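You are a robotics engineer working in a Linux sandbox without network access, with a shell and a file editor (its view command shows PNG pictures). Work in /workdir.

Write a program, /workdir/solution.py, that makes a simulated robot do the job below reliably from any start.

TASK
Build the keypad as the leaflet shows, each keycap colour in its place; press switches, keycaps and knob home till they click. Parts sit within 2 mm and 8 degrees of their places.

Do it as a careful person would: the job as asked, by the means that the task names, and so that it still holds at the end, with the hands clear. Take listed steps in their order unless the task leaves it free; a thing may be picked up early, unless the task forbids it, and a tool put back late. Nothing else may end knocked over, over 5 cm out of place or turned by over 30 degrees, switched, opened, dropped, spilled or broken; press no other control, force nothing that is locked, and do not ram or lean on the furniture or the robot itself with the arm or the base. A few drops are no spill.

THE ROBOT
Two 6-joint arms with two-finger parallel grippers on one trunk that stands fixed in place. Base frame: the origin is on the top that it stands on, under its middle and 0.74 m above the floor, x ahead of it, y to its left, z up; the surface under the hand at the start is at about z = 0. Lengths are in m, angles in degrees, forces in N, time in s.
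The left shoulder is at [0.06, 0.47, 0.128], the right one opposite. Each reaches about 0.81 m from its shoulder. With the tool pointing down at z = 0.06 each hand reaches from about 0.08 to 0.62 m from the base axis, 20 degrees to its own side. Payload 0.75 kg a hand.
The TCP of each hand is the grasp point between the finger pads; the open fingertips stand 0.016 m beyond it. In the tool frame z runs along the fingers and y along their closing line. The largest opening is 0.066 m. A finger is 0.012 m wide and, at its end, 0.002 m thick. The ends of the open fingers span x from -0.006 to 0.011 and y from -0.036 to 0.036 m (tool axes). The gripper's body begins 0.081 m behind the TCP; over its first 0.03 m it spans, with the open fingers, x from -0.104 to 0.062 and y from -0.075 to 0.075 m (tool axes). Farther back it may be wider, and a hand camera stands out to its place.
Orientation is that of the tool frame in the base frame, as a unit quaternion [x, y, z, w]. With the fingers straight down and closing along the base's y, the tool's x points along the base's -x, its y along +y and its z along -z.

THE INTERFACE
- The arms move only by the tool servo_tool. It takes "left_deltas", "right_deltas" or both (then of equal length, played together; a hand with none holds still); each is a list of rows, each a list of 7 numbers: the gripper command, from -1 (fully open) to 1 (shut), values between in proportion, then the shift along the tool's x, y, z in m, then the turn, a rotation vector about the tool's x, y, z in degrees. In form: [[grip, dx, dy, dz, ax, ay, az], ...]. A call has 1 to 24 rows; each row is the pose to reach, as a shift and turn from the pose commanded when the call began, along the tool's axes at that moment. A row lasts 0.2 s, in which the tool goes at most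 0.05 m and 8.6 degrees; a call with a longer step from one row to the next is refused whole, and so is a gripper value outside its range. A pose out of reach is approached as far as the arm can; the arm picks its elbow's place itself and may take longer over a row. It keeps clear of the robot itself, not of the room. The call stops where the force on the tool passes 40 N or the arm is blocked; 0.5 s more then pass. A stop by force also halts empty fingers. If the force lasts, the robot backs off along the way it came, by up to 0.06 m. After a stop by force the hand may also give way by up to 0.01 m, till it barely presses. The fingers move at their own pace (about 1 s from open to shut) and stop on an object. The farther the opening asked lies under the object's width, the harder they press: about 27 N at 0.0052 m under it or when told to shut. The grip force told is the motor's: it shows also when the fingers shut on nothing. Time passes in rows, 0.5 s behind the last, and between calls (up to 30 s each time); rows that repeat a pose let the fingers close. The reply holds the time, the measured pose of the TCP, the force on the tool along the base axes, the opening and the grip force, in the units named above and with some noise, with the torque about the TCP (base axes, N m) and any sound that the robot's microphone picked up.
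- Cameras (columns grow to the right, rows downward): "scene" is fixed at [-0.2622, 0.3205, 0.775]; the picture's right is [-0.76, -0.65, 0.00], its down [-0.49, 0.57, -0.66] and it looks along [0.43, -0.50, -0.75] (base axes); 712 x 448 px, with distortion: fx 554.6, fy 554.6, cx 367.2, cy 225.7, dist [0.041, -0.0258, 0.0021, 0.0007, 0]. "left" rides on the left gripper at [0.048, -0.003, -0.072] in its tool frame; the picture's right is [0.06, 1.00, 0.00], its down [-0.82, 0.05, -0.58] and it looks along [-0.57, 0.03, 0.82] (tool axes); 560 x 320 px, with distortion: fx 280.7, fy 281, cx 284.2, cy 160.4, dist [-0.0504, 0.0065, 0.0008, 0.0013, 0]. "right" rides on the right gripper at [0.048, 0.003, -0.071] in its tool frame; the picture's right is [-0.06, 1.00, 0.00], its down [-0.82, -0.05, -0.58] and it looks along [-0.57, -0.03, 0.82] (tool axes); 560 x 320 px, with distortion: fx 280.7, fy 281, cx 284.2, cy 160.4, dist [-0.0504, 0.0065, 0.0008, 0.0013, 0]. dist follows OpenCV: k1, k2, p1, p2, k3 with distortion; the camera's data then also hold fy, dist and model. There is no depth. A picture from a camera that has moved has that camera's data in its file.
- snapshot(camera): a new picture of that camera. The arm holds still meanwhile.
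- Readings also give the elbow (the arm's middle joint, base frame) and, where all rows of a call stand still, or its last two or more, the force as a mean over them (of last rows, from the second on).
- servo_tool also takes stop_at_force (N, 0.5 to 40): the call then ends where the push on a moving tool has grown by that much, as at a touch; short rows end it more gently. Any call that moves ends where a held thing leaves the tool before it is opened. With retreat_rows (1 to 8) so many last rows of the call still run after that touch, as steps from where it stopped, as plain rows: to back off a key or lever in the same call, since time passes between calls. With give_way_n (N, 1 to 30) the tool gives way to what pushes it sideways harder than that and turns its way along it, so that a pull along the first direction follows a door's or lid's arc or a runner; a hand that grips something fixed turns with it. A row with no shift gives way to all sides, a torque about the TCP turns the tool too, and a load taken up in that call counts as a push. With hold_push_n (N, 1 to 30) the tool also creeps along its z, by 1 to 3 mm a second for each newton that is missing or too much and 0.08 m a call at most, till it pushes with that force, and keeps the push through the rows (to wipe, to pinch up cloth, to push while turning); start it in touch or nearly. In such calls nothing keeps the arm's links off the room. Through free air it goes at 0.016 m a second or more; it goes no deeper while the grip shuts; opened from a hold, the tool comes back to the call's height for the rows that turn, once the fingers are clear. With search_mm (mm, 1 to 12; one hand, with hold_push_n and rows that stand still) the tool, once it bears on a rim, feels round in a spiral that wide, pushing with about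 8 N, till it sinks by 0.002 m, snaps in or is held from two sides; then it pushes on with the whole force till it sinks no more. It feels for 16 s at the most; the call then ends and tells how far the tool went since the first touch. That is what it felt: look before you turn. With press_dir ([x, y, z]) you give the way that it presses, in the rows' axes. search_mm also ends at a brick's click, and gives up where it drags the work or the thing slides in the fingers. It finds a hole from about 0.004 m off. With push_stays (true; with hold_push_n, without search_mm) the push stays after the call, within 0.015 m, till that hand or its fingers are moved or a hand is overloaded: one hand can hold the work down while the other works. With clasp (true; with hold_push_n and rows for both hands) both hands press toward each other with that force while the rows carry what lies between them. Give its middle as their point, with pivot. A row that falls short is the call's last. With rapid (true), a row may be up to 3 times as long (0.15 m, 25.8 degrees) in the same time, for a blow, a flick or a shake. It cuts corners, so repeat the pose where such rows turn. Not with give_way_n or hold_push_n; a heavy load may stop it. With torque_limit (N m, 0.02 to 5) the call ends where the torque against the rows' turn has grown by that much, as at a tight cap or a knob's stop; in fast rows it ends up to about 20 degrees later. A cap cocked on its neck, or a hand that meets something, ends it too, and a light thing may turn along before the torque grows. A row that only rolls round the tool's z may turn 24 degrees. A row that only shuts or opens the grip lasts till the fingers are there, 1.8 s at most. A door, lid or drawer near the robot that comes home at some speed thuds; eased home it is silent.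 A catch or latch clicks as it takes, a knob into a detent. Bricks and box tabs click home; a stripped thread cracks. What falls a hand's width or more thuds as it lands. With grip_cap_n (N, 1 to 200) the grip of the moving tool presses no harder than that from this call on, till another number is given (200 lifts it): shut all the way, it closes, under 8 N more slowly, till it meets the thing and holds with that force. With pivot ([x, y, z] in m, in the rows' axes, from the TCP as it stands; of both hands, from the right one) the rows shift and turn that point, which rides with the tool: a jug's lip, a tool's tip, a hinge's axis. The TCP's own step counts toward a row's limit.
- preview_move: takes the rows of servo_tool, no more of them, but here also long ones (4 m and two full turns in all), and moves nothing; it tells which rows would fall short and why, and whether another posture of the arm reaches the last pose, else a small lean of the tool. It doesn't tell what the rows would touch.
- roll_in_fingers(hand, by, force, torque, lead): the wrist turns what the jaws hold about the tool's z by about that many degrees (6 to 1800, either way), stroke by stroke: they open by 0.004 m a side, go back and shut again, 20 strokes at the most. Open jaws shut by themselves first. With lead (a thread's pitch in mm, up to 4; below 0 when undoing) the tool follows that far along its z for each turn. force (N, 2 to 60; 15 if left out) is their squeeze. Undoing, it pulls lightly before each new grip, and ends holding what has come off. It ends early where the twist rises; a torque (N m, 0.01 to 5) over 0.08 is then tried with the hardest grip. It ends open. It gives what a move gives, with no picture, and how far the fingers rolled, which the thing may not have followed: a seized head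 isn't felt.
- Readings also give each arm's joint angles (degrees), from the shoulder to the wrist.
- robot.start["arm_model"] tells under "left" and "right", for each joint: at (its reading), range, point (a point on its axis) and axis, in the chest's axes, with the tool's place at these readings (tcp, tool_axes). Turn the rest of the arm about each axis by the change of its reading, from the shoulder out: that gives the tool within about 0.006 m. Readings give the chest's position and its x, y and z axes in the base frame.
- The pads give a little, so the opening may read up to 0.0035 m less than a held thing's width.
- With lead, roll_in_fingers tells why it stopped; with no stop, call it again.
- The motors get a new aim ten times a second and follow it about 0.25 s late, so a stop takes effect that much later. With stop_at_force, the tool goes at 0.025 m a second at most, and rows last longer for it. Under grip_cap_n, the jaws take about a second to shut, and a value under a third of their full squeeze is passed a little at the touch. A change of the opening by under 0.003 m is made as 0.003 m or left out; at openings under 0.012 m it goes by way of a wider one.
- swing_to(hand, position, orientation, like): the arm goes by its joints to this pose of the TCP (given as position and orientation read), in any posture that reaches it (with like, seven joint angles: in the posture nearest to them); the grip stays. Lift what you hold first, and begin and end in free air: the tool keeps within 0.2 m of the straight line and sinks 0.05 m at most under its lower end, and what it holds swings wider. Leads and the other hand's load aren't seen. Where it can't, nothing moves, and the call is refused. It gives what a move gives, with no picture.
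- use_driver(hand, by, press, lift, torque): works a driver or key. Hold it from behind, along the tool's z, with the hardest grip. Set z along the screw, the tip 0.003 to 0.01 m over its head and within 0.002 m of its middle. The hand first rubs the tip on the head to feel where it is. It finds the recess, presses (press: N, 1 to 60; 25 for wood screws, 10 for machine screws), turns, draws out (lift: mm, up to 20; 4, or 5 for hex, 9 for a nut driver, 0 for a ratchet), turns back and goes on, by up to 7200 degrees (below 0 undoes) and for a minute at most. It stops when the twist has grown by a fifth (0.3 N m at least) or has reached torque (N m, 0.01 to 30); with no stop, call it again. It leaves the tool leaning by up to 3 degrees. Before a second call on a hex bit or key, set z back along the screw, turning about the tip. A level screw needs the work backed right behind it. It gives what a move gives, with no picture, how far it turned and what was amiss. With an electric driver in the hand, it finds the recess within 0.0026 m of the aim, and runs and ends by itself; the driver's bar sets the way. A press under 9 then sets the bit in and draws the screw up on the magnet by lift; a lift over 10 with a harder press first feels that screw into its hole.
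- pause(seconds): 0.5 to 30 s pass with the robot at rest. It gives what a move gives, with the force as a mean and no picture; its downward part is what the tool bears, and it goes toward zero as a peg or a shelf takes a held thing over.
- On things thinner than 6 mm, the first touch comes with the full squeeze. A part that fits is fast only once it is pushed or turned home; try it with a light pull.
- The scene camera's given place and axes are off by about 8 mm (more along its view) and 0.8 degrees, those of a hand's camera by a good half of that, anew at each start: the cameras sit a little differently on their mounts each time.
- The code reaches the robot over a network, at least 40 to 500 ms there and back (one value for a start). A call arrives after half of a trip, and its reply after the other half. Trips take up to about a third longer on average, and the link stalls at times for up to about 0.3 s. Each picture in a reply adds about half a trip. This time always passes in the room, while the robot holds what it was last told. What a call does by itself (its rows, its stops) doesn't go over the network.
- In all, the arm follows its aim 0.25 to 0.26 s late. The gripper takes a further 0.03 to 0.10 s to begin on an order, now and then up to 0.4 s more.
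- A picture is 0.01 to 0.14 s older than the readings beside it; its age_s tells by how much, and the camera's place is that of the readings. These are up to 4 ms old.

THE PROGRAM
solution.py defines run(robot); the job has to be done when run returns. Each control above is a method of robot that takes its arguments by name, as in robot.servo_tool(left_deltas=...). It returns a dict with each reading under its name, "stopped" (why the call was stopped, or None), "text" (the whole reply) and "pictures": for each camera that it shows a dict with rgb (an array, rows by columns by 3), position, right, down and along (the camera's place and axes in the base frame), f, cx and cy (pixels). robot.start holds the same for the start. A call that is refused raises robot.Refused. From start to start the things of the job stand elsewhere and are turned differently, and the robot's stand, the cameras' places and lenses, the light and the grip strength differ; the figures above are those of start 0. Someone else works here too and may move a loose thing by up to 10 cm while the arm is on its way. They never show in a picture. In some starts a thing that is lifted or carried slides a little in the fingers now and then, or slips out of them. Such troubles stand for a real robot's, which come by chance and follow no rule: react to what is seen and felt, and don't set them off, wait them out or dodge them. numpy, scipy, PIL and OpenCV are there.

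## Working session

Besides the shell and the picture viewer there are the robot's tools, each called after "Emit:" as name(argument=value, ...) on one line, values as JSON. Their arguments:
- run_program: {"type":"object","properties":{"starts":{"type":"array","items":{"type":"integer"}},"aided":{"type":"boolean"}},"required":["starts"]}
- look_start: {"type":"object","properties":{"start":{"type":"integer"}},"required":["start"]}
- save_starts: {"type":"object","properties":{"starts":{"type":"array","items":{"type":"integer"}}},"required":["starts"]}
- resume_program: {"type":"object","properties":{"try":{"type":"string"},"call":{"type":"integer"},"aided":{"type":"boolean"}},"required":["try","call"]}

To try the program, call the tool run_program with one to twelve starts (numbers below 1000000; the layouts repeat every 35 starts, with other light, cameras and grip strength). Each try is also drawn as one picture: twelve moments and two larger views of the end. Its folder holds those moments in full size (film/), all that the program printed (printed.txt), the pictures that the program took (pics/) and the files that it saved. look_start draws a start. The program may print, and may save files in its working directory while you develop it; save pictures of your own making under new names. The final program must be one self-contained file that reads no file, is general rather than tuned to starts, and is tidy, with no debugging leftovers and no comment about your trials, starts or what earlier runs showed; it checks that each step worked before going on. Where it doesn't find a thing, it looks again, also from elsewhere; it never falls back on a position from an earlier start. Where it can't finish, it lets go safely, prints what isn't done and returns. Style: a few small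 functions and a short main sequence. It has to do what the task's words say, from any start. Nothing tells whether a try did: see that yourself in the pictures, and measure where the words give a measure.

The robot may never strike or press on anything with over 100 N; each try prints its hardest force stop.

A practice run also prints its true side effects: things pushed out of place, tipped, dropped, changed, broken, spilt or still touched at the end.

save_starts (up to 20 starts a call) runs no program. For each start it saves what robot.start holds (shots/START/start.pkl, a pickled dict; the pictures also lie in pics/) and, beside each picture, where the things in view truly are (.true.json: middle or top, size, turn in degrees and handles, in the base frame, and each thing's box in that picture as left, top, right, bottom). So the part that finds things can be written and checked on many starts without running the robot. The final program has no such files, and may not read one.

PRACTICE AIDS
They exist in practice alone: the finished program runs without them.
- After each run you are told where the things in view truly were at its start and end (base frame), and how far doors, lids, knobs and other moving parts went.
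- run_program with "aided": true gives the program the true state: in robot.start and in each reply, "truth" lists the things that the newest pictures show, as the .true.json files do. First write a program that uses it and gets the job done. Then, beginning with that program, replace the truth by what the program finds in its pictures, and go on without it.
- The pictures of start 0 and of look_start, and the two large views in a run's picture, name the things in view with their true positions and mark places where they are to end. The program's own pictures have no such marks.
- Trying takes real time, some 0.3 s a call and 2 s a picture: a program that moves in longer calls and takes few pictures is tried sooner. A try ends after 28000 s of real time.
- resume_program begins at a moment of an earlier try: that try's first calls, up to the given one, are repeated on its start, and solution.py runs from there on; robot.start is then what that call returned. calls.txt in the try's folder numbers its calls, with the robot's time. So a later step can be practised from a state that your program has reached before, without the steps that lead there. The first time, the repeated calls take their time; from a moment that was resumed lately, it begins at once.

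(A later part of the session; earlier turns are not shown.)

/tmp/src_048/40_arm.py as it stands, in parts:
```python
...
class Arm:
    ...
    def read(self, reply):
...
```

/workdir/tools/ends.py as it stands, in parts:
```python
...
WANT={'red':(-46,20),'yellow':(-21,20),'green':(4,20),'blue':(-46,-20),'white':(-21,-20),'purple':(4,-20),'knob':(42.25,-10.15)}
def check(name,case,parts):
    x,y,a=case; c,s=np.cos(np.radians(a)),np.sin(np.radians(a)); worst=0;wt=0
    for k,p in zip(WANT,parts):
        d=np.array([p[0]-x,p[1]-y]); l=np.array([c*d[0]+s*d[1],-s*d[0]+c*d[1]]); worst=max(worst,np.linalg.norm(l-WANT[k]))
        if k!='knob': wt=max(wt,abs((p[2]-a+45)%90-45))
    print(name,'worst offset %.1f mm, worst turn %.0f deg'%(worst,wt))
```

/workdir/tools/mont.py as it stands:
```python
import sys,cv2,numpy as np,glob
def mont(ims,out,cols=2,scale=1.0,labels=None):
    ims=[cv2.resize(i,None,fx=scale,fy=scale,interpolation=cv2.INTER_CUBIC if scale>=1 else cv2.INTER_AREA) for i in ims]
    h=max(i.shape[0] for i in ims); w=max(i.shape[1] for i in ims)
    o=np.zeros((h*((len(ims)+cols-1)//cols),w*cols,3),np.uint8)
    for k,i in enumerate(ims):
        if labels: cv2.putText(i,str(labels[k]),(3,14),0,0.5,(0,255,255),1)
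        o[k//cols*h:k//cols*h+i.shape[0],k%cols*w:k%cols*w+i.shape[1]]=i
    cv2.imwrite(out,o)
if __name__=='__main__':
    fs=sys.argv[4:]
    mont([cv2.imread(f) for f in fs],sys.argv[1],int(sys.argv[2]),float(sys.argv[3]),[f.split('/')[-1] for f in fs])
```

Emit:
run_program(starts=[400,401,402,403,404,405,406,407,408,409,410,411])

```text
start 400: the program ran to its end; ended at 950 s after 627 calls; force stops 0; side effects: none; picture: runs/049_start400/film.png
truly, at the start (base frame, m): keypad case middle [0.388, -0.211, 0.016], turned 96.0 degrees; key switch middle [0.31, -0.204, 0.008], turned 74.0 degrees; red keycap middle [0.383, -0.399, 0.005], turned -7.0 degrees; key switch middle [0.258, -0.161, 0.008], turned -51.0 degrees; yellow keycap middle [0.17, -0.178, 0.005], turned -91.0 degrees; key switch middle [0.251, -0.214, 0.008], turned 75.0 degrees; green keycap middle [0.422, -0.338, 0.005], turned 14.0 degrees; key switch middle [0.466, -0.208, 0.008], turned -56.0 degrees; blue keycap middle [0.283, -0.406, 0.005], turned 121.0 degrees; key switch middle [0.117, 0.058, 0.008], turned 26.0 degrees; white keycap middle [0.368, -0.061, 0.005], turned -128.0 degrees; key switch middle [0.365, 0.023, 0.008], turned -170.0 degrees; purple keycap middle [0.295, -0.248, 0.005], turned 30.0 degrees; volume knob middle [0.472, -0.01, 0.008], turned -137.0 degrees; gold cover plate middle [0.423, 0.46, 0.014], turned -88.0 degrees; cover rest middle [0.423, 0.46, 0.006], turned -90.0 degrees
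truly, at the end (base frame, m): keypad case middle [0.388, -0.211, 0.016], turned 96.0 degrees; key switch middle [0.368, -0.209, 0.021], turned 96.0 degrees; red keycap middle [0.373, -0.259, 0.03], turned 6.0 degrees; key switch middle [0.373, -0.259, 0.021], turned -84.0 degrees; yellow keycap middle [0.37, -0.234, 0.03], turned -84.0 degrees; key switch middle [0.37, -0.234, 0.021], turned 96.0 degrees; green keycap middle [0.368, -0.209, 0.03], turned 96.0 degrees; key switch middle [0.413, -0.255, 0.021], turned -174.0 degrees; blue keycap middle [0.413, -0.255, 0.03], turned 96.0 degrees; key switch middle [0.408, -0.205, 0.021], turned -174.0 degrees; white keycap middle [0.41, -0.23, 0.03], turned -84.0 degrees; key switch middle [0.41, -0.23, 0.021], turned -84.0 degrees; purple keycap middle [0.408, -0.205, 0.03], turned 96.0 degrees; volume knob middle [0.394, -0.168, 0.029], turned 34.0 degrees; clock base middle [0.303, 0.46, 0.024], turned -90.0 degrees; gold cover plate middle [0.423, 0.46, 0.014], turned -88.0 degrees

start 401: the program ran to its end; ended at 935 s after 665 calls; force stops 0; side effects: none; picture: runs/049_start401/film.png
truly, at the start (base frame, m): keypad case middle [0.372, -0.15, 0.016], turned 142.0 degrees; key switch middle [0.417, 0.016, 0.008], turned -17.0 degrees; red keycap middle [0.445, -0.426, 0.005], turned 85.0 degrees; key switch middle [0.149, 0.041, 0.008], turned 75.0 degrees; yellow keycap middle [0.27, -0.361, 0.005], turned 135.0 degrees; key switch middle [0.268, -0.089, 0.008], turned -9.0 degrees; green keycap middle [0.201, -0.407, 0.005], turned 81.0 degrees; key switch middle [0.281, -0.004, 0.008], turned -132.0 degrees; blue keycap middle [0.425, -0.251, 0.005], turned 140.0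 degrees; key switch middle [0.342, 0.002, 0.008], turned 17.0 degrees; white keycap middle [0.268, -0.316, 0.005], turned 33.0 degrees; key switch middle [0.187, -0.11, 0.008], turned -97.0 degrees; purple keycap middle [0.286, -0.465, 0.005], turned 160.0 degrees; volume knob middle [0.36, -0.338, 0.008], turned -139.0 degrees; gold cover plate middle [0.423, 0.46, 0.014], turned -88.0 degrees; cover rest middle [0.423, 0.46, 0.006], turned -90.0 degrees
truly, at the end (base frame, m): keypad case middle [0.372, -0.15, 0.016], turned 142.0 degrees; key switch middle [0.42, -0.163, 0.021], turned 141.0 degrees; red keycap middle [0.395, -0.195, 0.03], turned 52.0 degrees; yellow keycap middle [0.376, -0.179, 0.03], turned 51.0 degrees; key switch middle [0.395, -0.195, 0.021], turned -38.0 degrees; green keycap middle [0.356, -0.163, 0.03], turned 52.0 degrees; key switch middle [0.376, -0.179, 0.021], turned 142.0 degrees; blue keycap middle [0.42, -0.163, 0.03], turned 142.0 degrees; white keycap middle [0.401, -0.148, 0.03], turned -38.0 degrees; key switch middle [0.356, -0.163, 0.021], turned 142.0 degrees; purple keycap middle [0.381, -0.132, 0.03], turned 142.0 degrees; volume knob middle [0.345, -0.116, 0.029], turned -115.0 degrees; clock base middle [0.303, 0.46, 0.024], turned -90.0 degrees; gold cover plate middle [0.423, 0.46, 0.014], turned -88.0 degrees; cover rest middle [0.423, 0.46, 0.006], turned -90.0 degrees; black sleeve middle [0.388, 0.285, 0.01], turned 90.0 degrees

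start 402: the program ran to its end; ended at 1059 s after 655 calls; force stops 0; side effects: none; picture: runs/049_start402/film.png
truly, at the start (base frame, m): keypad case middle [0.25, -0.077, 0.016], turned 120.0 degrees; key switch middle [0.279, 0.056, 0.008], turned -176.0 degrees; red keycap middle [0.116, 0.016, 0.005], turned 9.0 degrees; key switch middle [0.131, -0.166, 0.008], turned -140.0 degrees; key switch middle [0.127, -0.21, 0.008], turned 78.0 degrees; green keycap middle [0.186, -0.293, 0.005], turned -165.0 degrees; key switch middle [0.15, 0.076, 0.008], turned -152.0 degrees; blue keycap middle [0.267, -0.299, 0.005], turned -125.0 degrees; key switch middle [0.306, -0.246, 0.008], turned -86.0 degrees; white keycap middle [0.063, -0.26, 0.005], turned -159.0 degrees; key switch middle [0.386, -0.148, 0.008], turned 123.0 degrees; purple keycap middle [0.379, 0.039, 0.005], turned 15.0 degrees; volume knob middle [0.186, -0.188, 0.008], turned -62.0 degrees; blue timer module middle [0.283, 0.26, 0.006], turned -82.0 degrees; red power module middle [0.223, 0.26, 0.008], turned -96.0 degrees; black sleeve middle [0.338, 0.28, 0.01], turned 90.0 degrees
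truly, at the end (base frame, m): keypad case middle [0.249, -0.078, 0.016], turned 118.0 degrees; key switch middle [0.288, -0.109, 0.021], turned 118.0 degrees; red keycap middle [0.253, -0.128, 0.03], turned 120.0 degrees; key switch middle [0.229, -0.084, 0.021], turned -152.0 degrees; yellow keycap middle [0.241, -0.106, 0.03], turned -65.0 degrees; green keycap middle [0.229, -0.084, 0.03], turned -152.0 degrees; blue keycap middle [0.288, -0.109, 0.03], turned -152.0 degrees; white keycap middle [0.276, -0.087, 0.03], turned -62.0 degrees; key switch middle [0.241, -0.106, 0.021], turned -152.0 degrees; purple keycap middle [0.265, -0.065, 0.03], turned -151.0 degrees; volume knob middle [0.238, -0.036, 0.029], turned -62.0 degrees; blue timer module middle [0.283, 0.26, 0.006], turned -82.0 degrees; red power module middle [0.223, 0.26, 0.008], turned -96.0 degrees; keypad leaflet middle [0.573, -0.209, 0.133], turned -89.0 degrees

start 403: the program ran to its end; ended at 901 s after 508 calls; force stops 0; side effects: none; picture: runs/049_start403/film.png
truly, at the start (base frame, m): keypad case middle [0.301, -0.054, 0.016], turned 99.0 degrees; key switch middle [0.283, -0.219, 0.008], turned 15.0 degrees; red keycap middle [0.197, -0.108, 0.005], turned 4.0 degrees; key switch middle [0.167, 0.128, 0.008], turned 123.0 degrees; yellow keycap middle [0.327, 0.095, 0.005], turned -130.0 degrees; key switch middle [0.278, 0.113, 0.008], turned 59.0 degrees; green keycap middle [0.434, -0.028, 0.005], turned 31.0 degrees; key switch middle [0.347, -0.345, 0.008], turned 119.0 degrees; blue keycap middle [0.433, -0.432, 0.005], turned -169.0 degrees; key switch middle [0.248, -0.24, 0.008], turned -13.0 degrees; white keycap middle [0.358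, -0.262, 0.005], turned 28.0 degrees; key switch middle [0.209, 0.173, 0.008], turned 64.0 degrees; purple keycap middle [0.238, -0.35, 0.005], turned -140.0 degrees; volume knob middle [0.187, -0.175, 0.008], turned -39.0 degrees; blue timer module middle [0.333, 0.26, 0.006], turned -82.0 degrees; red power module middle [0.273, 0.26, 0.008], turned -96.0 degrees
truly, at the end (base frame, m): keypad case middle [0.301, -0.054, 0.016], turned 99.0 degrees; key switch middle [0.285, -0.078, 0.021], turned 99.0 degrees; red keycap middle [0.289, -0.103, 0.03], turned 9.0 degrees; yellow keycap middle [0.285, -0.078, 0.03], turned 100.0 degrees; key switch middle [0.324, -0.072, 0.021], turned -81.0 degrees; green keycap middle [0.281, -0.054, 0.03], turned -81.0 degrees; key switch middle [0.281, -0.054, 0.021], turned -171.0 degrees; blue keycap middle [0.328, -0.097, 0.03], turned -170.0 degrees; white keycap middle [0.324, -0.072, 0.03], turned 99.0 degrees; key switch middle [0.32, -0.047, 0.021], turned -171.0 degrees; purple keycap middle [0.32, -0.047, 0.03], turned -80.0 degrees; volume knob middle [0.304, -0.011, 0.029], turned -48.0 degrees; round buzzer middle [0.333, 0.335, 0.006], turned -90.0 degrees; controller chip middle [0.273, 0.335, 0.004], turned -85.0 degrees; black sleeve middle [0.388, 0.28, 0.01], turned 90.0 degrees; blue timer module middle [0.333, 0.26, 0.006], turned -82.0 degrees

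start 404: the program ran to its end; ended at 682 s after 472 calls; force stops 0; side effects: none; picture: runs/049_start404/film.png
truly, at the start (base frame, m): keypad case middle [0.288, -0.123, 0.016], turned 84.0 degrees; key switch middle [0.326, -0.317, 0.008], turned 44.0 degrees; red keycap middle [0.373, -0.168, 0.005], turned -107.0 degrees; key switch middle [0.178, -0.034, 0.008], turned -162.0 degrees; yellow keycap middle [0.384, -0.313, 0.005], turned 15.0 degrees; key switch middle [0.425, -0.085, 0.008], turned -44.0 degrees; green keycap middle [0.414, -0.227, 0.005], turned -78.0 degrees; key switch middle [0.147, -0.103, 0.008], turned -101.0 degrees; blue keycap middle [0.143, -0.141, 0.005], turned 50.0 degrees; key switch middle [0.397, 0.073, 0.008], turned 6.0 degrees; white keycap middle [0.235, -0.274, 0.005], turned 97.0 degrees; key switch middle [0.342, -0.266, 0.008], turned 173.0 degrees; purple keycap middle [0.27, -0.34, 0.005], turned 5.0 degrees; volume knob middle [0.411, -0.429, 0.008], turned 2.0 degrees; blue timer module middle [0.333, 0.26, 0.006], turned -82.0 degrees; black sleeve middle [0.388, 0.28, 0.01], turned 90.0 degrees
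truly, at the end (base frame, m): keypad case middle [0.288, -0.123, 0.016], turned 85.0 degrees; key switch middle [0.269, -0.117, 0.021], turned 85.0 degrees; red keycap middle [0.264, -0.167, 0.03], turned -99.0 degrees; yellow keycap middle [0.267, -0.142, 0.03], turned 85.0 degrees; key switch middle [0.267, -0.142, 0.021], turned -6.0 degrees; green keycap middle [0.269, -0.117, 0.03], turned -5.0 degrees; blue keycap middle [0.304, -0.17, 0.03], turned 85.0 degrees; key switch middle [0.309, -0.12, 0.021], turned 174.0 degrees; white keycap middle [0.306, -0.145, 0.03], turned 174.0 degrees; purple keycap middle [0.309, -0.12, 0.03], turned 85.0 degrees; volume knob middle [0.302, -0.082, 0.029], turned 58.0 degrees; gold cover plate middle [0.423, 0.51, 0.014], turned -88.0 degrees; round buzzer middle [0.333, 0.335, 0.006], turned -90.0 degrees; black sleeve middle [0.388, 0.335, 0.01], turned 90.0 degrees; brass thumb nut middle [0.445, 0.33, 0.007], turned -90.0 degrees; black sleeve middle [0.388, 0.28, 0.01], turned 90.0 degrees

start 405: the program ran to its end; ended at 1192 s after 815 calls; force stops 0; side effects: none; picture: runs/049_start405/film.png
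truly, at the start (base frame, m): keypad case middle [0.216, -0.04, 0.016], turned 109.0 degrees; key switch middle [0.335, 0.025, 0.008], turned -58.0 degrees; red keycap middle [0.079, -0.264, 0.005], turned 147.0 degrees; key switch middle [0.396, -0.013, 0.008], turned -13.0 degrees; yellow keycap middle [0.212, -0.417, 0.005], turned 137.0 degrees; key switch middle [0.114, 0.017, 0.008], turned -128.0 degrees; green keycap middle [0.341, -0.142, 0.005], turned 128.0 degrees; key switch middle [0.243, 0.161, 0.008], turned 125.0 degrees; blue keycap middle [0.298, -0.302, 0.005], turned 117.0 degrees; key switch middle [0.279, -0.233, 0.008], turned 73.0 degrees; white keycap middle [0.222, -0.245, 0.005], turned 101.0 degrees; key switch middle [0.318, -0.211, 0.008], turned 70.0 degrees; purple keycap middle [0.094, -0.204, 0.005], turned 22.0 degrees; volume knob middle [0.398, -0.179, 0.008], turned -149.0 degrees; gold cover plate middle [0.373, 0.46, 0.014], turned -88.0 degrees; clock leaflet middle [0.567, 0.46, 0.133], turned -90.0 degrees
truly, at the end (base frame, m): keypad case middle [0.216, -0.041, 0.016], turned 110.0 degrees; key switch middle [0.242, -0.054, 0.021], turned -70.0 degrees; red keycap middle [0.213, -0.091, 0.03], turned -161.0 degrees; key switch middle [0.204, -0.068, 0.021], turned 110.0 degrees; yellow keycap middle [0.204, -0.068, 0.03], turned -160.0 degrees; key switch middle [0.233, -0.031, 0.021], turned -160.0 degrees; green keycap middle [0.196, -0.044, 0.03], turned -160.0 degrees; key switch middle [0.25, -0.078, 0.021], turned 110.0 degrees; blue keycap middle [0.25, -0.078, 0.03], turned 110.0 degrees; key switch middle [0.213, -0.091, 0.021], turned 110.0 degrees; white keycap middle [0.242, -0.054, 0.03], turned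 109.0 degrees; key switch middle [0.196, -0.044, 0.021], turned 110.0 degrees; purple keycap middle [0.233, -0.031, 0.03], turned -69.0 degrees; volume knob middle [0.211, 0.002, 0.029], turned -130.0 degrees; black sleeve middle [0.338, 0.285, 0.01], turned 90.0 degrees; round buzzer middle [0.283, 0.285, 0.006], turned -90.0 degrees

start 406: the program ran to its end; ended at 1336 s after 708 calls; force stops 0; side effects: none; picture: runs/049_start406/film.png
truly, at the start (base frame, m): keypad case middle [0.311, 0.009, 0.016], turned -92.0 degrees; key switch middle [0.327, -0.318, 0.008], turned -45.0 degrees; red keycap middle [0.219, -0.414, 0.005], turned 144.0 degrees; key switch middle [0.222, -0.2, 0.008], turned -174.0 degrees; yellow keycap middle [0.353, -0.124, 0.005], turned -45.0 degrees; key switch middle [0.102, 0.09, 0.008], turned 77.0 degrees; green keycap middle [0.231, -0.338, 0.005], turned -151.0 degrees; blue keycap middle [0.173, -0.238, 0.005], turned -112.0 degrees; key switch middle [0.118, -0.221, 0.008], turned -146.0 degrees; white keycap middle [0.191, -0.491, 0.005], turned 92.0 degrees; key switch middle [0.126, 0.055, 0.008], turned -6.0 degrees; purple keycap middle [0.214, -0.246, 0.005], turned -105.0 degrees; volume knob middle [0.193, -0.084, 0.008], turned -177.0 degrees; clock leaflet middle [0.517, 0.46, 0.133], turned -90.0 degrees; gold cover plate middle [0.323, 0.46, 0.014], turned -88.0 degrees; brass thumb nut middle [0.345, 0.28, 0.007], turned -90.0 degrees
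truly, at the end (base frame, m): keypad case middle [0.311, 0.006, 0.016], turned -93.0 degrees; key switch middle [0.332, 0.026, 0.021], turned -2.0 degrees; red keycap middle [0.333, 0.051, 0.03], turned 87.0 degrees; key switch middle [0.331, 0.001, 0.021], turned 177.0 degrees; yellow keycap middle [0.332, 0.026, 0.03], turned 178.0 degrees; key switch middle [0.292, 0.028, 0.021], turned 87.0 degrees; green keycap middle [0.331, 0.001, 0.03], turned 87.0 degrees; blue keycap middle [0.293, 0.053, 0.03], turned 87.0 degrees; key switch middle [0.333, 0.051, 0.021], turned 87.0 degrees; white keycap middle [0.292, 0.028, 0.03], turned -2.0 degrees; key switch middle [0.293, 0.053, 0.021], turned -3.0 degrees; purple keycap middle [0.291, 0.003, 0.03], turned -93.0 degrees; volume knob middle [0.299, -0.035, 0.029], turned 162.0 degrees; gold cover plate middle [0.323, 0.46, 0.014], turned -88.0 degrees; clock leaflet middle [0.517, 0.46, 0.133], turned -90.0 degrees; black sleeve middle [0.288, 0.285, 0.01], turned 90.0 degrees

start 407: the program ran to its end; ended at 767 s after 517 calls; force stops 0; side effects: none; picture: runs/049_start407/film.png
truly, at the start (base frame, m): keypad case middle [0.161, 0.005, 0.016], turned -161.0 degrees; key switch middle [0.1, 0.091, 0.008], turned -131.0 degrees; red keycap middle [0.287, -0.185, 0.005], turned 117.0 degrees; key switch middle [0.111, -0.141, 0.008], turned 149.0 degrees; yellow keycap middle [0.303, -0.24, 0.005], turned 29.0 degrees; key switch middle [0.211, 0.208, 0.008], turned 114.0 degrees; green keycap middle [0.227, -0.243, 0.005], turned 99.0 degrees; key switch middle [0.257, 0.171, 0.008], turned -50.0 degrees; blue keycap middle [0.24, -0.435, 0.005], turned -98.0 degrees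; key switch middle [0.276, -0.072, 0.008], turned -166.0 degrees; white keycap middle [0.091, -0.353, 0.005], turned -46.0 degrees; key switch middle [0.368, 0.063, 0.008], turned -43.0 degrees; purple keycap middle [0.187, -0.409, 0.005], turned 121.0 degrees; volume knob middle [0.242, -0.481, 0.008], turned 165.0 degrees; clock leaflet middle [0.567, 0.51, 0.133], turned -90.0 degrees; gold cover plate middle [0.373, 0.51, 0.014], turned -88.0 degrees
truly, at the end (base frame, m): keypad case middle [0.161, 0.004, 0.016], turned -160.0 degrees; key switch middle [0.151, 0.022, 0.021], turned -160.0 degrees; red keycap middle [0.211, 0.001, 0.03], turned -161.0 degrees; key switch middle [0.174, 0.03, 0.021], turned -160.0 degrees; yellow keycap middle [0.188, -0.007, 0.03], turned 20.0 degrees; key switch middle [0.198, 0.039, 0.021], turned 110.0 degrees; green keycap middle [0.164, -0.016, 0.03], turned 19.0 degrees; key switch middle [0.164, -0.016, 0.021], turned 20.0 degrees; blue keycap middle [0.198, 0.039, 0.03], turned 19.0 degrees; key switch middle [0.211, 0.001, 0.021], turned -161.0 degrees; white keycap middle [0.174, 0.03, 0.03], turned -70.0 degrees; key switch middle [0.188, -0.007, 0.021], turned -160.0 degrees; purple keycap middle [0.151, 0.022, 0.03], turned 109.0 degrees; volume knob middle [0.119, -0.001, 0.029], turned 170.0 degrees; gold cover plate middle [0.373, 0.51, 0.014], turned -88.0 degrees; clock base middle [0.253, 0.51, 0.024], turned -90.0 degrees

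start 408: the program ran to its end; ended at 1009 s after 623 calls; force stops 0; side effects: none; picture: runs/049_start408/film.png
truly, at the start (base frame, m): keypad case middle [0.149, -0.255, 0.016], turned -19.0 degrees; key switch middle [0.299, -0.071, 0.008], turned -174.0 degrees; red keycap middle [0.255, -0.133, 0.005], turned 160.0 degrees; key switch middle [0.216, -0.05, 0.008], turned 127.0 degrees; yellow keycap middle [0.315, -0.379, 0.005], turned 8.0 degrees; key switch middle [0.27, 0.005, 0.008], turned -80.0 degrees; green keycap middle [0.127, -0.019, 0.005], turned 117.0 degrees; key switch middle [0.149, -0.075, 0.008], turned 161.0 degrees; key switch middle [0.26, 0.129, 0.008], turned -39.0 degrees; white keycap middle [0.21, -0.126, 0.005], turned -90.0 degrees; key switch middle [0.162, -0.15, 0.008], turned 62.0 degrees; purple keycap middle [0.291, -0.312, 0.005], turned -95.0 degrees; volume knob middle [0.426, -0.348, 0.008], turned 118.0 degrees; clock leaflet middle [0.517, 0.51, 0.133], turned -90.0 degrees; gold cover plate middle [0.323, 0.51, 0.014], turned -88.0 degrees; cover rest middle [0.323, 0.51, 0.006], turned -90.0 degrees
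truly, at the end (base frame, m): keypad case middle [0.15, -0.257, 0.016], turned -18.0 degrees; red keycap middle [0.112, -0.223, 0.03], turned 73.0 degrees; yellow keycap middle [0.136, -0.231, 0.03], turned -19.0 degrees; green keycap middle [0.16, -0.239, 0.03], turned 72.0 degrees; white keycap middle [0.124, -0.269, 0.03], turned -108.0 degrees; purple keycap middle [0.147, -0.277, 0.03], turned -108.0 degrees; volume knob middle [0.187, -0.279, 0.029], turned 89.0 degrees; gold cover plate middle [0.323, 0.51, 0.014], turned -88.0 degrees; cover rest middle [0.323, 0.51, 0.006], turned -90.0 degrees; clock leaflet middle [0.517, 0.51, 0.133], turned -90.0 degrees; clock base middle [0.203, 0.51, 0.024], turned -90.0 degrees; round buzzer middle [0.233, 0.335, 0.006], turned -90.0 degrees; black sleeve middle [0.288, 0.28, 0.01], turned 90.0 degrees; controller chip middle [0.173, 0.335, 0.004], turned -85.0 degrees; blue timer module middle [0.233, 0.26, 0.006], turned -82.0 degrees; red power module middle [0.173, 0.26, 0.008], turned -96.0 degrees

start 409: the program ran to its end; ended at 944 s after 683 calls; force stops 0; side effects: none; picture: runs/049_start409/film.png
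truly, at the start (base frame, m): keypad case middle [0.289, -0.065, 0.016], turned 179.0 degrees; key switch middle [0.425, -0.164, 0.008], turned -5.0 degrees; key switch middle [0.317, 0.053, 0.008], turned 94.0 degrees; yellow keycap middle [0.267, -0.367, 0.005], turned -89.0 degrees; key switch middle [0.321, -0.283, 0.008], turned 145.0 degrees; green keycap middle [0.401, -0.207, 0.005], turned -145.0 degrees; key switch middle [0.4, -0.311, 0.008], turned -152.0 degrees; blue keycap middle [0.408, -0.445, 0.005], turned 172.0 degrees; key switch middle [0.219, -0.162, 0.008], turned -21.0 degrees; key switch middle [0.448, 0.005, 0.008], turned -113.0 degrees; purple keycap middle [0.456, -0.447, 0.005], turned -125.0 degrees; volume knob middle [0.352, -0.379, 0.008], turned -140.0 degrees; red power module middle [0.273, 0.21, 0.008], turned -96.0 degrees; blue timer module middle [0.333, 0.21, 0.006], turned -82.0 degrees; black sleeve middle [0.388, 0.23, 0.01], turned 90.0 degrees; brass thumb nut middle [0.445, 0.22, 0.007], turned -90.0 degrees
truly, at the end (base frame, m): keypad case middle [0.288, -0.065, 0.016], turned 179.0 degrees; key switch middle [0.309, -0.086, 0.021], turned -1.0 degrees; red keycap middle [0.334, -0.086, 0.03], turned 179.0 degrees; key switch middle [0.335, -0.046, 0.021], turned -91.0 degrees; yellow keycap middle [0.309, -0.086, 0.03], turned -91.0 degrees; key switch middle [0.284, -0.085, 0.021], turned 89.0 degrees; green keycap middle [0.284, -0.085, 0.03], turned 179.0 degrees; key switch middle [0.334, -0.086, 0.021], turned -91.0 degrees; blue keycap middle [0.335, -0.046, 0.03], turned -90.0 degrees; key switch middle [0.31, -0.046, 0.021], turned -91.0 degrees; white keycap middle [0.31, -0.046, 0.03], turned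 -1.0 degrees; key switch middle [0.285, -0.045, 0.021], turned 89.0 degrees; purple keycap middle [0.285, -0.045, 0.03], turned -90.0 degrees; volume knob middle [0.246, -0.054, 0.029], turned -86.0 degrees; black sleeve middle [0.388, 0.285, 0.01], turned 90.0 degrees; brass thumb nut middle [0.445, 0.28, 0.007], turned -90.0 degrees

start 410: the program ran to its end; ended at 809 s after 580 calls; force stops 1, the hardest at 45 N; side effects: none; picture: runs/049_start410/film.png
truly, at the start (base frame, m): keypad case middle [0.065, -0.159, 0.016], turned -2.0 degrees; key switch middle [0.252, -0.147, 0.008], turned 112.0 degrees; red keycap middle [0.218, -0.395, 0.005], turned -171.0 degrees; key switch middle [0.138, 0.102, 0.008], turned -26.0 degrees; yellow keycap middle [0.317, -0.119, 0.005], turned 143.0 degrees; key switch middle [0.258, 0.074, 0.008], turned -48.0 degrees; green keycap middle [0.297, -0.257, 0.005], turned -124.0 degrees; key switch middle [0.167, -0.212, 0.008], turned 164.0 degrees; blue keycap middle [0.141, -0.284, 0.005], turned 152.0 degrees; key switch middle [0.228, -0.08, 0.008], turned 29.0 degrees; white keycap middle [0.074, -0.011, 0.005], turned -165.0 degrees; key switch middle [0.344, 0.059, 0.008], turned -111.0 degrees; purple keycap middle [0.367, -0.171, 0.005], turned -18.0 degrees; volume knob middle [0.227, -0.224, 0.008], turned 136.0 degrees; clock leaflet middle [0.517, 0.51, 0.133], turned -90.0 degrees; gold cover plate middle [0.323, 0.51, 0.014], turned -88.0 degrees
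truly, at the end (base frame, m): keypad case middle [0.067, -0.16, 0.016], turned -1.0 degrees; yellow keycap middle [0.046, -0.14, 0.03], turned -2.0 degrees; green keycap middle [0.071, -0.14, 0.03], turned 179.0 degrees; white keycap middle [0.046, -0.18, 0.03], turned -180.0 degrees; purple keycap middle [0.071, -0.18, 0.03], turned 89.0 degrees; volume knob middle [0.109, -0.171, 0.029], turned 91.0 degrees; gold cover plate middle [0.323, 0.51, 0.014], turned -88.0 degrees; cover rest middle [0.323, 0.51, 0.006], turned -90.0 degrees; clock leaflet middle [0.517, 0.51, 0.133], turned -90.0 degrees; clock base middle [0.203, 0.51, 0.024], turned -90.0 degrees; keypad leaflet middle [0.495, -0.104, 0.133], turned -89.0 degrees

start 411: the program ran to its end; ended at 671 s after 509 calls; force stops 0; side effects: none; picture: runs/049_start411/film.png
truly, at the start (base frame, m): keypad case middle [0.307, -0.191, 0.016], turned -81.0 degrees; key switch middle [0.367, -0.385, 0.008], turned 22.0 degrees; red keycap middle [0.141, -0.252, 0.005], turned -141.0 degrees; key switch middle [0.393, -0.219, 0.008], turned -42.0 degrees; yellow keycap middle [0.381, 0.015, 0.005], turned 97.0 degrees; key switch middle [0.386, -0.131, 0.008], turned -153.0 degrees; green keycap middle [0.228, -0.126, 0.005], turned -42.0 degrees; key switch middle [0.267, -0.407, 0.008], turned -22.0 degrees; blue keycap middle [0.282, -0.314, 0.005], turned -61.0 degrees; key switch middle [0.306, 0.167, 0.008], turned 28.0 degrees; white keycap middle [0.256, -0.36, 0.005], turned -55.0 degrees; key switch middle [0.156, -0.162, 0.008], turned 1.0 degrees; purple keycap middle [0.464, -0.302, 0.005], turned 88.0 degrees; volume knob middle [0.185, -0.441, 0.008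], turned -174.0 degrees; red power module middle [0.273, 0.21, 0.008], turned -96.0 degrees; blue timer module middle [0.333, 0.21, 0.006], turned -82.0 degrees
truly, at the end (base frame, m): keypad case middle [0.307, -0.191, 0.016], turned -81.0 degrees; key switch middle [0.327, -0.192, 0.021], turned 99.0 degrees; red keycap middle [0.319, -0.143, 0.03], turned -171.0 degrees; yellow keycap middle [0.323, -0.167, 0.03], turned -81.0 degrees; green keycap middle [0.327, -0.192, 0.03], turned 9.0 degrees; blue keycap middle [0.279, -0.149, 0.03], turned 9.0 degrees; key switch middle [0.287, -0.198, 0.021], turned -170.0 degrees; white keycap middle [0.283, -0.174, 0.03], turned 9.0 degrees; purple keycap middle [0.287, -0.198, 0.03], turned 99.0 degrees; volume knob middle [0.303, -0.234, 0.029], turned -137.0 degrees; clock base middle [0.303, 0.46, 0.024], turned -90.0 degrees; gold cover plate middle [0.423, 0.46, 0.014], turned -88.0 degrees; cover rest middle [0.423, 0.46, 0.006], turned -90.0 degrees; digit tube middle [0.359, 0.639, 0.039], turned -118.0 degrees; round buzzer middle [0.333, 0.285, 0.006], turned -90.0 degrees; black sleeve middle [0.388, 0.285, 0.01], turned 90.0 degrees
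```

```bash
cd /workdir && cat tools/ends.py; for d in runs/049_*; do echo "$d: $(wc -c < $d/printed.txt) $(head -c 300 $d/printed.txt)"; done; ls runs/049_start410 runs/049_start410/film; head -5 runs/049_start410/calls.txt
```

```text
import numpy as np
WANT={'red':(-46,20),'yellow':(-21,20),'green':(4,20),'blue':(-46,-20),'white':(-21,-20),'purple':(4,-20),'knob':(42.25,-10.15)}
def check(name,case,parts):
    x,y,a=case; c,s=np.cos(np.radians(a)),np.sin(np.radians(a)); worst=0;wt=0
    for k,p in zip(WANT,parts):
        d=np.array([p[0]-x,p[1]-y]); l=np.array([c*d[0]+s*d[1],-s*d[0]+c*d[1]]); worst=max(worst,np.linalg.norm(l-WANT[k]))
        if k!='knob': wt=max(wt,abs((p[2]-a+45)%90-45))
    print(name,'worst offset %.1f mm, worst turn %.0f deg'%(worst,wt))
runs/049_start400: 0 
runs/049_start401: 0 
runs/049_start402: 0 
runs/049_start403: 0 
runs/049_start404: 0 
runs/049_start405: 0 
runs/049_start406: 0 
runs/049_start407: 0 
runs/049_start408: 0 
runs/049_start409: 0 
runs/049_start410: 0 
runs/049_start411: 0 
runs/049_start410:
calls.txt
film
film.png
pics
printed.txt
solution.py

runs/049_start410/film:
00_0s.png
01_27s.png
02_69s.png
03_103s.png
04_153s.png
05_190s.png
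06_264s.png
07_328s.png
08_454s.png
09_566s.png
10_737s.png
11_809s.png
1 1.2 s servo_tool
2 2.1 s swing_to
3 2.2 s preview_move
4 4.2 s servo_tool
5 5.6 s servo_tool
```

View /workdir/runs/049_start410/film.png

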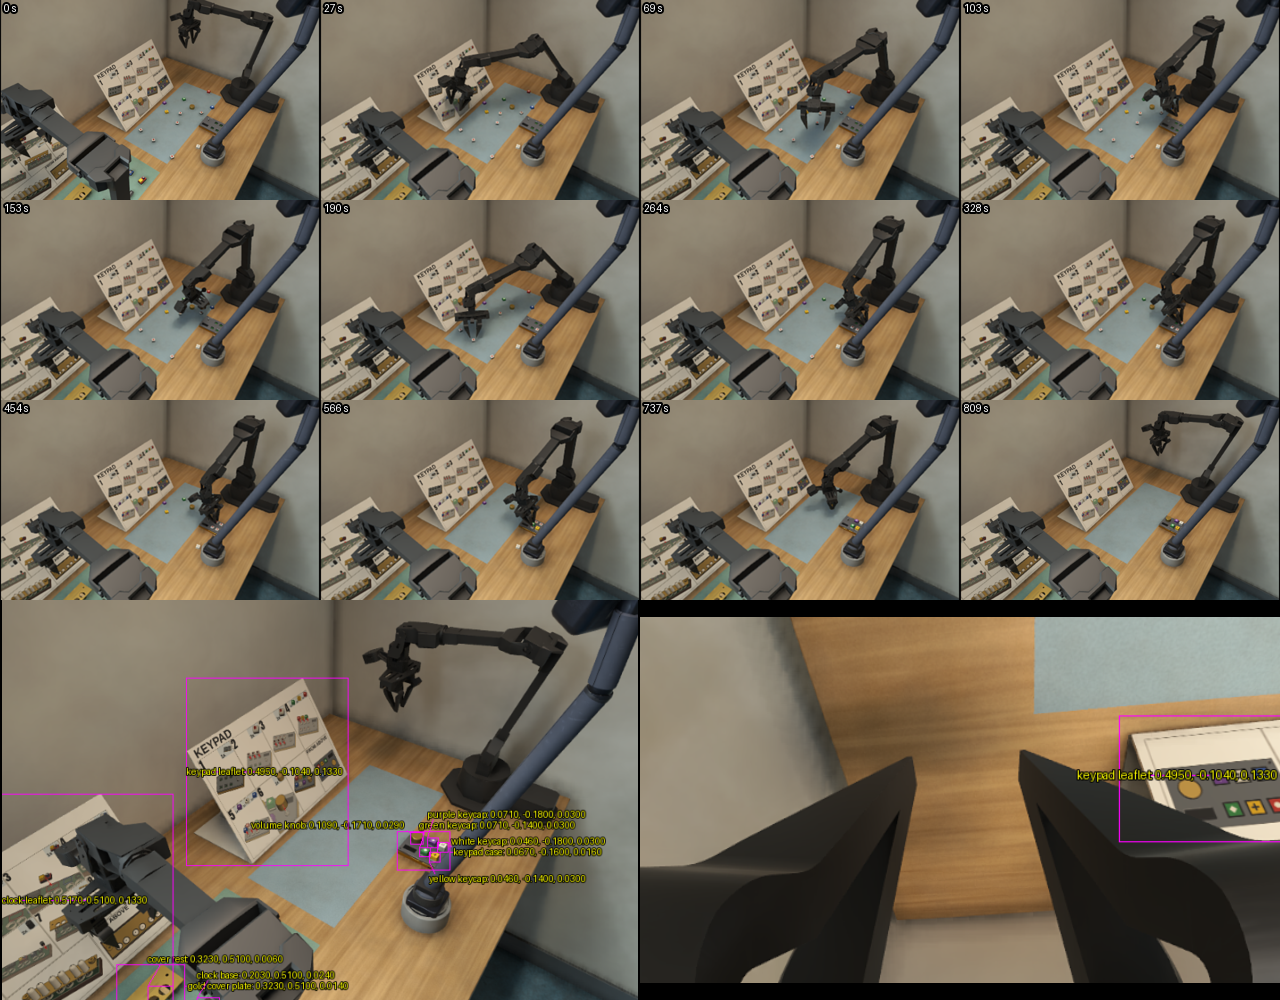

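View /workdir/runs/049_start408/film.png

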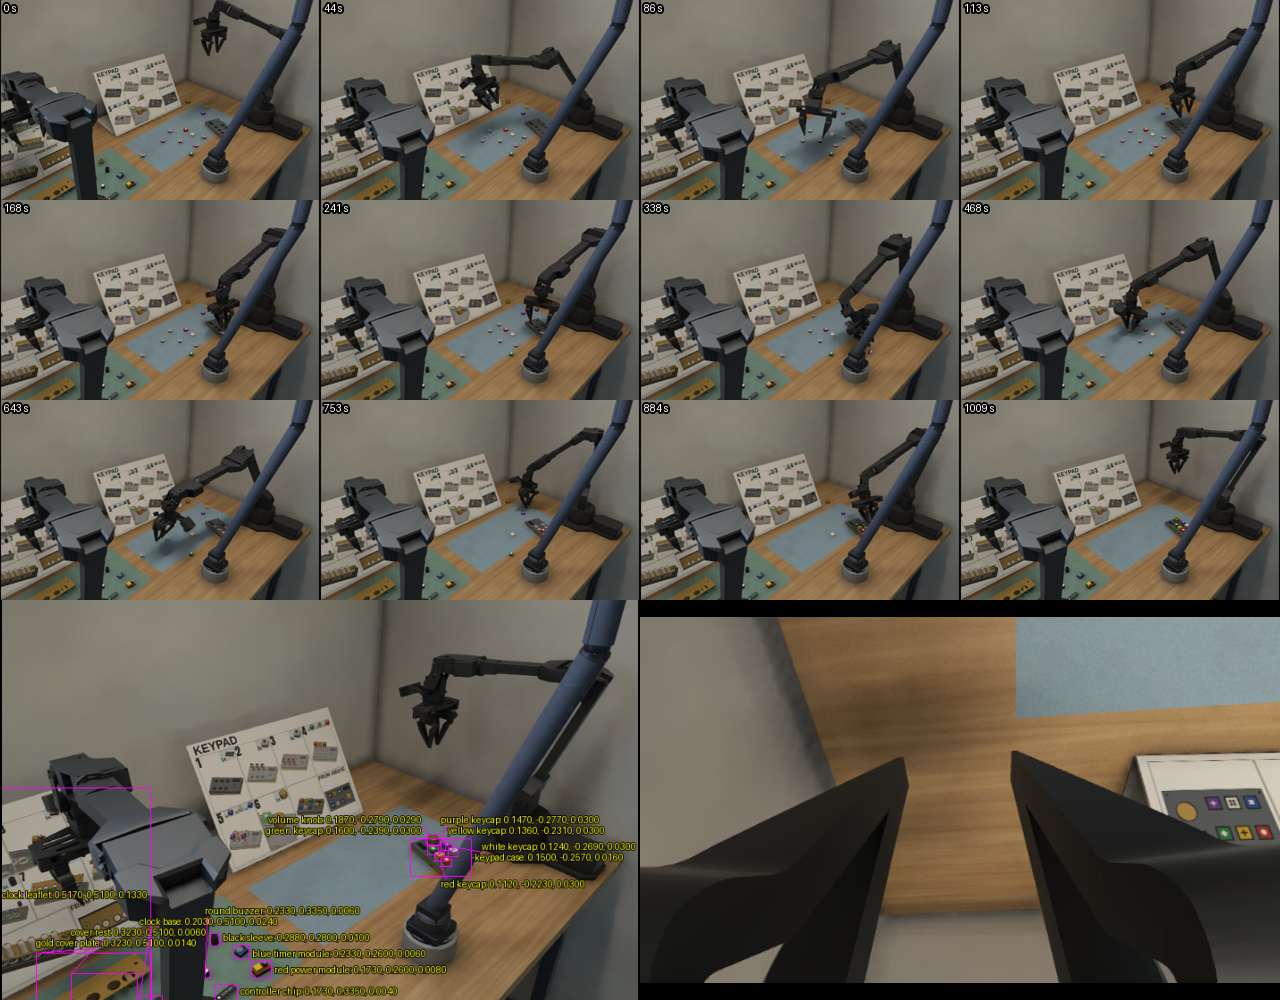

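```bash
cd /workdir && python - <<'E'
exec(open('/workdir/tools/ends.py').read())
check(400,(388,-211,96),[(373,-259,6),(370,-234,-84),(368,-209,96),(413,-255,96),(410,-230,-84),(408,-205,96),(394,-168,0)])
check(401,(372,-150,142),[(395,-195,52),(376,-179,51),(356,-163,52),(420,-163,142),(401,-148,-38),(381,-132,142),(345,-116,0)])
check(402,(249,-78,118),[(253,-128,120),(241,-106,-65),(229,-84,-152),(288,-109,-152),(276,-87,-62),(265,-65,-151),(238,-36,0)])
check(403,(301,-54,99),[(289,-103,9),(285,-78,100),(281,-54,-81),(328,-97,-170),(324,-72,99),(320,-47,-80),(304,-11,0)])
check(404,(288,-123,85),[(264,-167,-99),(267,-142,85),(269,-117,-5),(304,-170,85),(306,-145,174),(309,-120,85),(302,-82,0)])
check(405,(216,-41,110),[(213,-91,-161),(204,-68,-160),(196,-44,-160),(250,-78,110),(242,-54,109),(233,-31,-69),(211,2,0)])
check(406,(311,6,-93),[(333,51,87),(332,26,178),(331,1,87),(293,53,87),(292,28,-2),(291,3,-93),(299,-35,0)])
check(407,(161,4,-160),[(211,1,-161),(188,-7,20),(164,-16,19),(198,39,19),(174,30,-70),(151,22,109),(119,-1,0)])
check(409,(288,-65,179),[(334,-86,179),(309,-86,-91),(284,-85,179),(335,-46,-90),(310,-46,-1),(285,-45,-90),(246,-54,0)])
check(411,(307,-191,-81),[(319,-143,-171),(323,-167,-81),(327,-192,9),(279,-149,9),(283,-174,9),(287,-198,99),(303,-234,0)])
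W=dict(WANT)
for k in ['blue']: WANT.pop(k)
check(408,(150,-257,-18),[(112,-223,73),(136,-231,-19),(160,-239,72),(124,-269,-108),(147,-277,-108),(187,-279,0)])
WANT.pop('red')
check(410,(67,-160,-1),[(46,-140,-2),(71,-140,179),(46,-180,-180),(71,-180,89),(109,-171,0)])
import glob,cv2
rows=[]
for s in (408,410):
    f=sorted(glob.glob(f'runs/049_start{s}/pics/*.png'))
    print(len(f),f[-4:])
    rows.append(np.hstack([cv2.resize(cv2.imread(x),(560,320)) for x in f[-3:]]))
cv2.imwrite('out/m.png',np.vstack(rows))
E
grep -n -i "stop\|force" runs/049_start410/calls.txt | head
```

```text
400 worst offset 0.5 mm, worst turn 0 deg
401 worst offset 1.3 mm, worst turn 1 deg
402 worst offset 0.5 mm, worst turn 3 deg
403 worst offset 0.9 mm, worst turn 1 deg
404 worst offset 1.1 mm, worst turn 4 deg
405 worst offset 0.8 mm, worst turn 1 deg
406 worst offset 0.7 mm, worst turn 1 deg
407 worst offset 1.2 mm, worst turn 1 deg
409 worst offset 0.9 mm, worst turn 1 deg
411 worst offset 1.1 mm, worst turn 0 deg
408 worst offset 0.9 mm, worst turn 1 deg
410 worst offset 0.5 mm, worst turn 1 deg
138 ['runs/049_start408/pics/660_right.png', 'runs/049_start408/pics/663_right.png', 'runs/049_start408/pics/665_right.png', 'runs/049_start408/pics/669_right.png']
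126 ['runs/049_start410/pics/601_right.png', 'runs/049_start410/pics/605_right.png', 'runs/049_start410/pics/615_right.png', 'runs/049_start410/pics/619_right.png']
```

View /workdir/out/m.png

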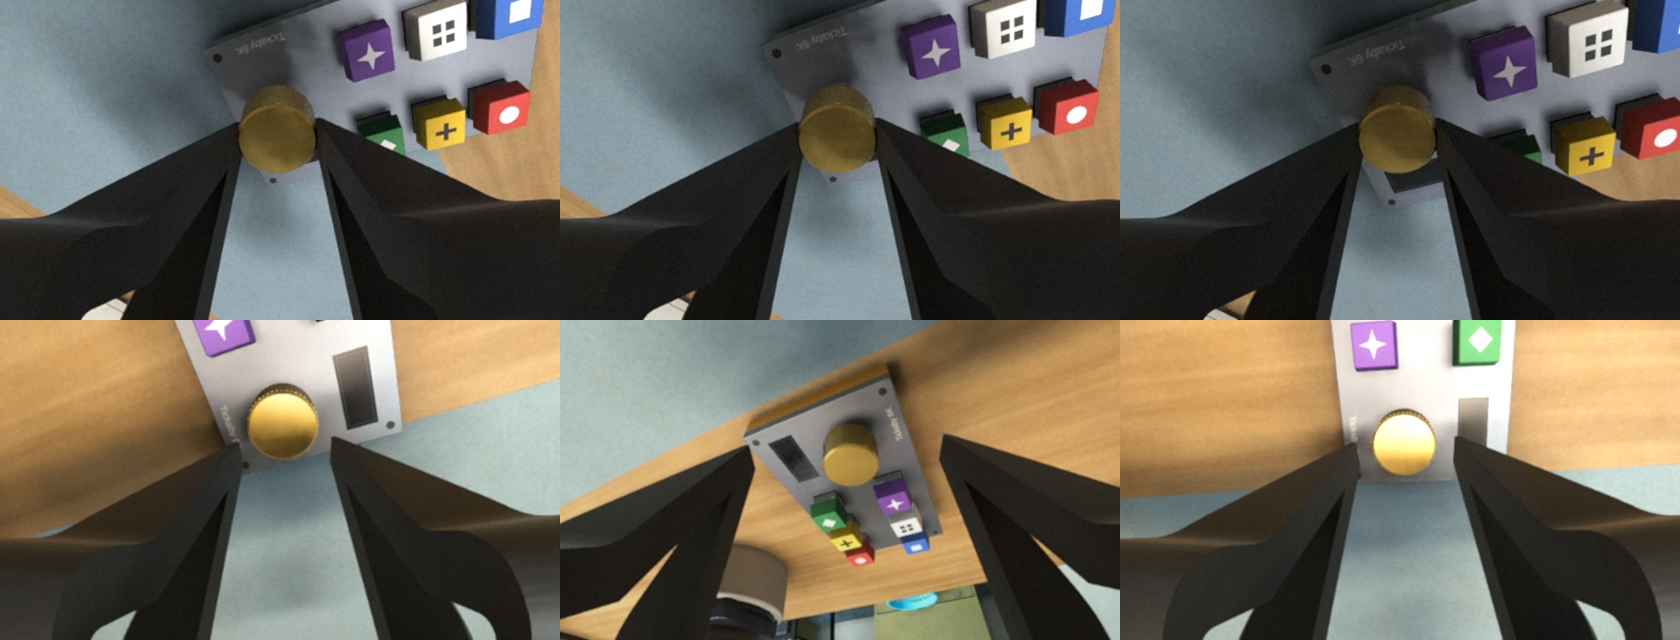

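```bash
cd /workdir && tail -75 runs/049_start410/calls.txt | awk '{printf "%s | ", $0} NR%5==0{print ""}'; echo; ls runs/049_start410/pics | grep png | tail -24 | tr '\n' ' '; cat tools/pm.py; python - <<'E'
import glob,cv2,numpy as np
f=sorted(glob.glob('runs/049_start410/pics/*.png'))[-16:]
ims=[]
for x in f:
    im=cv2.resize(cv2.imread(x),(420,240)); cv2.putText(im,x.split('/')[-1],(5,230),0,0.5,(0,255,255),1); ims.append(im)
cv2.imwrite('out/m.png',np.vstack([np.hstack(ims[i:i+4]) for i in range(0,16,4)]))
E
```

```text
506 699.8 s preview_move | 507 704.7 s servo_tool | 508 704.8 s snapshot | 509 706.6 s servo_tool | 510 706.7 s snapshot | 
511 708.4 s servo_tool | 512 710.4 s servo_tool | 513 711.8 s servo_tool | 514 713.8 s servo_tool | 515 715.2 s servo_tool | 
516 717.0 s servo_tool | 517 719.6 s servo_tool | 518 719.7 s snapshot | 519 721.8 s servo_tool | 520 722.8 s servo_tool | 
521 723.6 s servo_tool | 522 724.6 s servo_tool | 523 726.2 s servo_tool | 524 727.0 s preview_move | 525 730.0 s servo_tool | 
526 730.1 s snapshot | 527 731.9 s servo_tool | 528 732.0 s snapshot | 529 733.9 s servo_tool | 530 735.7 s servo_tool | 
531 737.1 s servo_tool | 532 738.9 s servo_tool | 533 739.8 s servo_tool | 534 741.6 s servo_tool | 535 743.0 s servo_tool | 
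536 743.0 s snapshot | 537 743.3 s preview_move | 538 746.5 s servo_tool | 539 746.6 s snapshot | 540 748.5 s servo_tool | 
541 748.6 s snapshot | 542 750.3 s servo_tool | 543 752.1 s servo_tool | 544 754.7 s servo_tool | 545 754.8 s snapshot | 
546 756.7 s servo_tool | 547 758.1 s servo_tool | 548 759.5 s servo_tool | 549 760.9 s servo_tool | 550 762.3 s servo_tool | 
551 763.5 s servo_tool | 552 763.6 s snapshot | 553 765.0 s servo_tool | 554 766.0 s servo_tool | 555 767.5 s servo_tool | 
556 767.6 s snapshot | 557 769.2 s servo_tool | 558 770.8 s servo_tool | 559 772.8 s servo_tool | 560 774.2 s servo_tool | 
561 775.1 s swing_to | 562 775.2 s preview_move | 563 780.6 s servo_tool | 564 782.0 s servo_tool | 565 782.1 s snapshot | 
566 783.0 s preview_move | 567 788.4 s servo_tool | 568 789.4 s servo_tool | 569 789.5 s snapshot | 570 792.5 s servo_tool | 
571 793.9 s servo_tool | 572 795.7 s servo_tool | 573 798.3 s servo_tool | 574 799.7 s servo_tool | 575 800.7 s servo_tool | 
576 801.5 s servo_tool | 577 802.9 s servo_tool | 578 804.1 s servo_tool | 579 804.2 s preview_move | 580 808.6 s servo_tool | 

506_right.png 509_right.png 517_right.png 519_right.png 526_right.png 529_right.png 531_right.png 535_right.png 544_right.png 546_right.png 553_right.png 556_right.png 558_right.png 566_right.png 574_right.png 576_right.png 585_right.png 588_right.png 590_right.png 594_right.png 601_right.png 605_right.png 615_right.png 619_right.png # python tools/pm.py RUN a b step cols scale [crop]
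import sys,glob,cv2,os; sys.path.insert(0,'/workdir/tools')
from mont import mont
fs=sorted(((int(os.path.basename(f).split('_')[0]),f) for f in glob.glob(f'/workdir/runs/{sys.argv[1]}/pics/*.png')))
a,b,st,cols=map(int,sys.argv[2:6]); fs=[x for x in fs if a<=x[0]<=b][::st]
c=list(map(int,sys.argv[7].split(','))) if len(sys.argv)>7 else [0,0,560,320]
mont([cv2.imread(f)[c[1]:c[3],c[0]:c[2]].copy() for n,f in fs],'/workdir/out/m.png',cols,float(sys.argv[6]),[n for n,f in fs])
```

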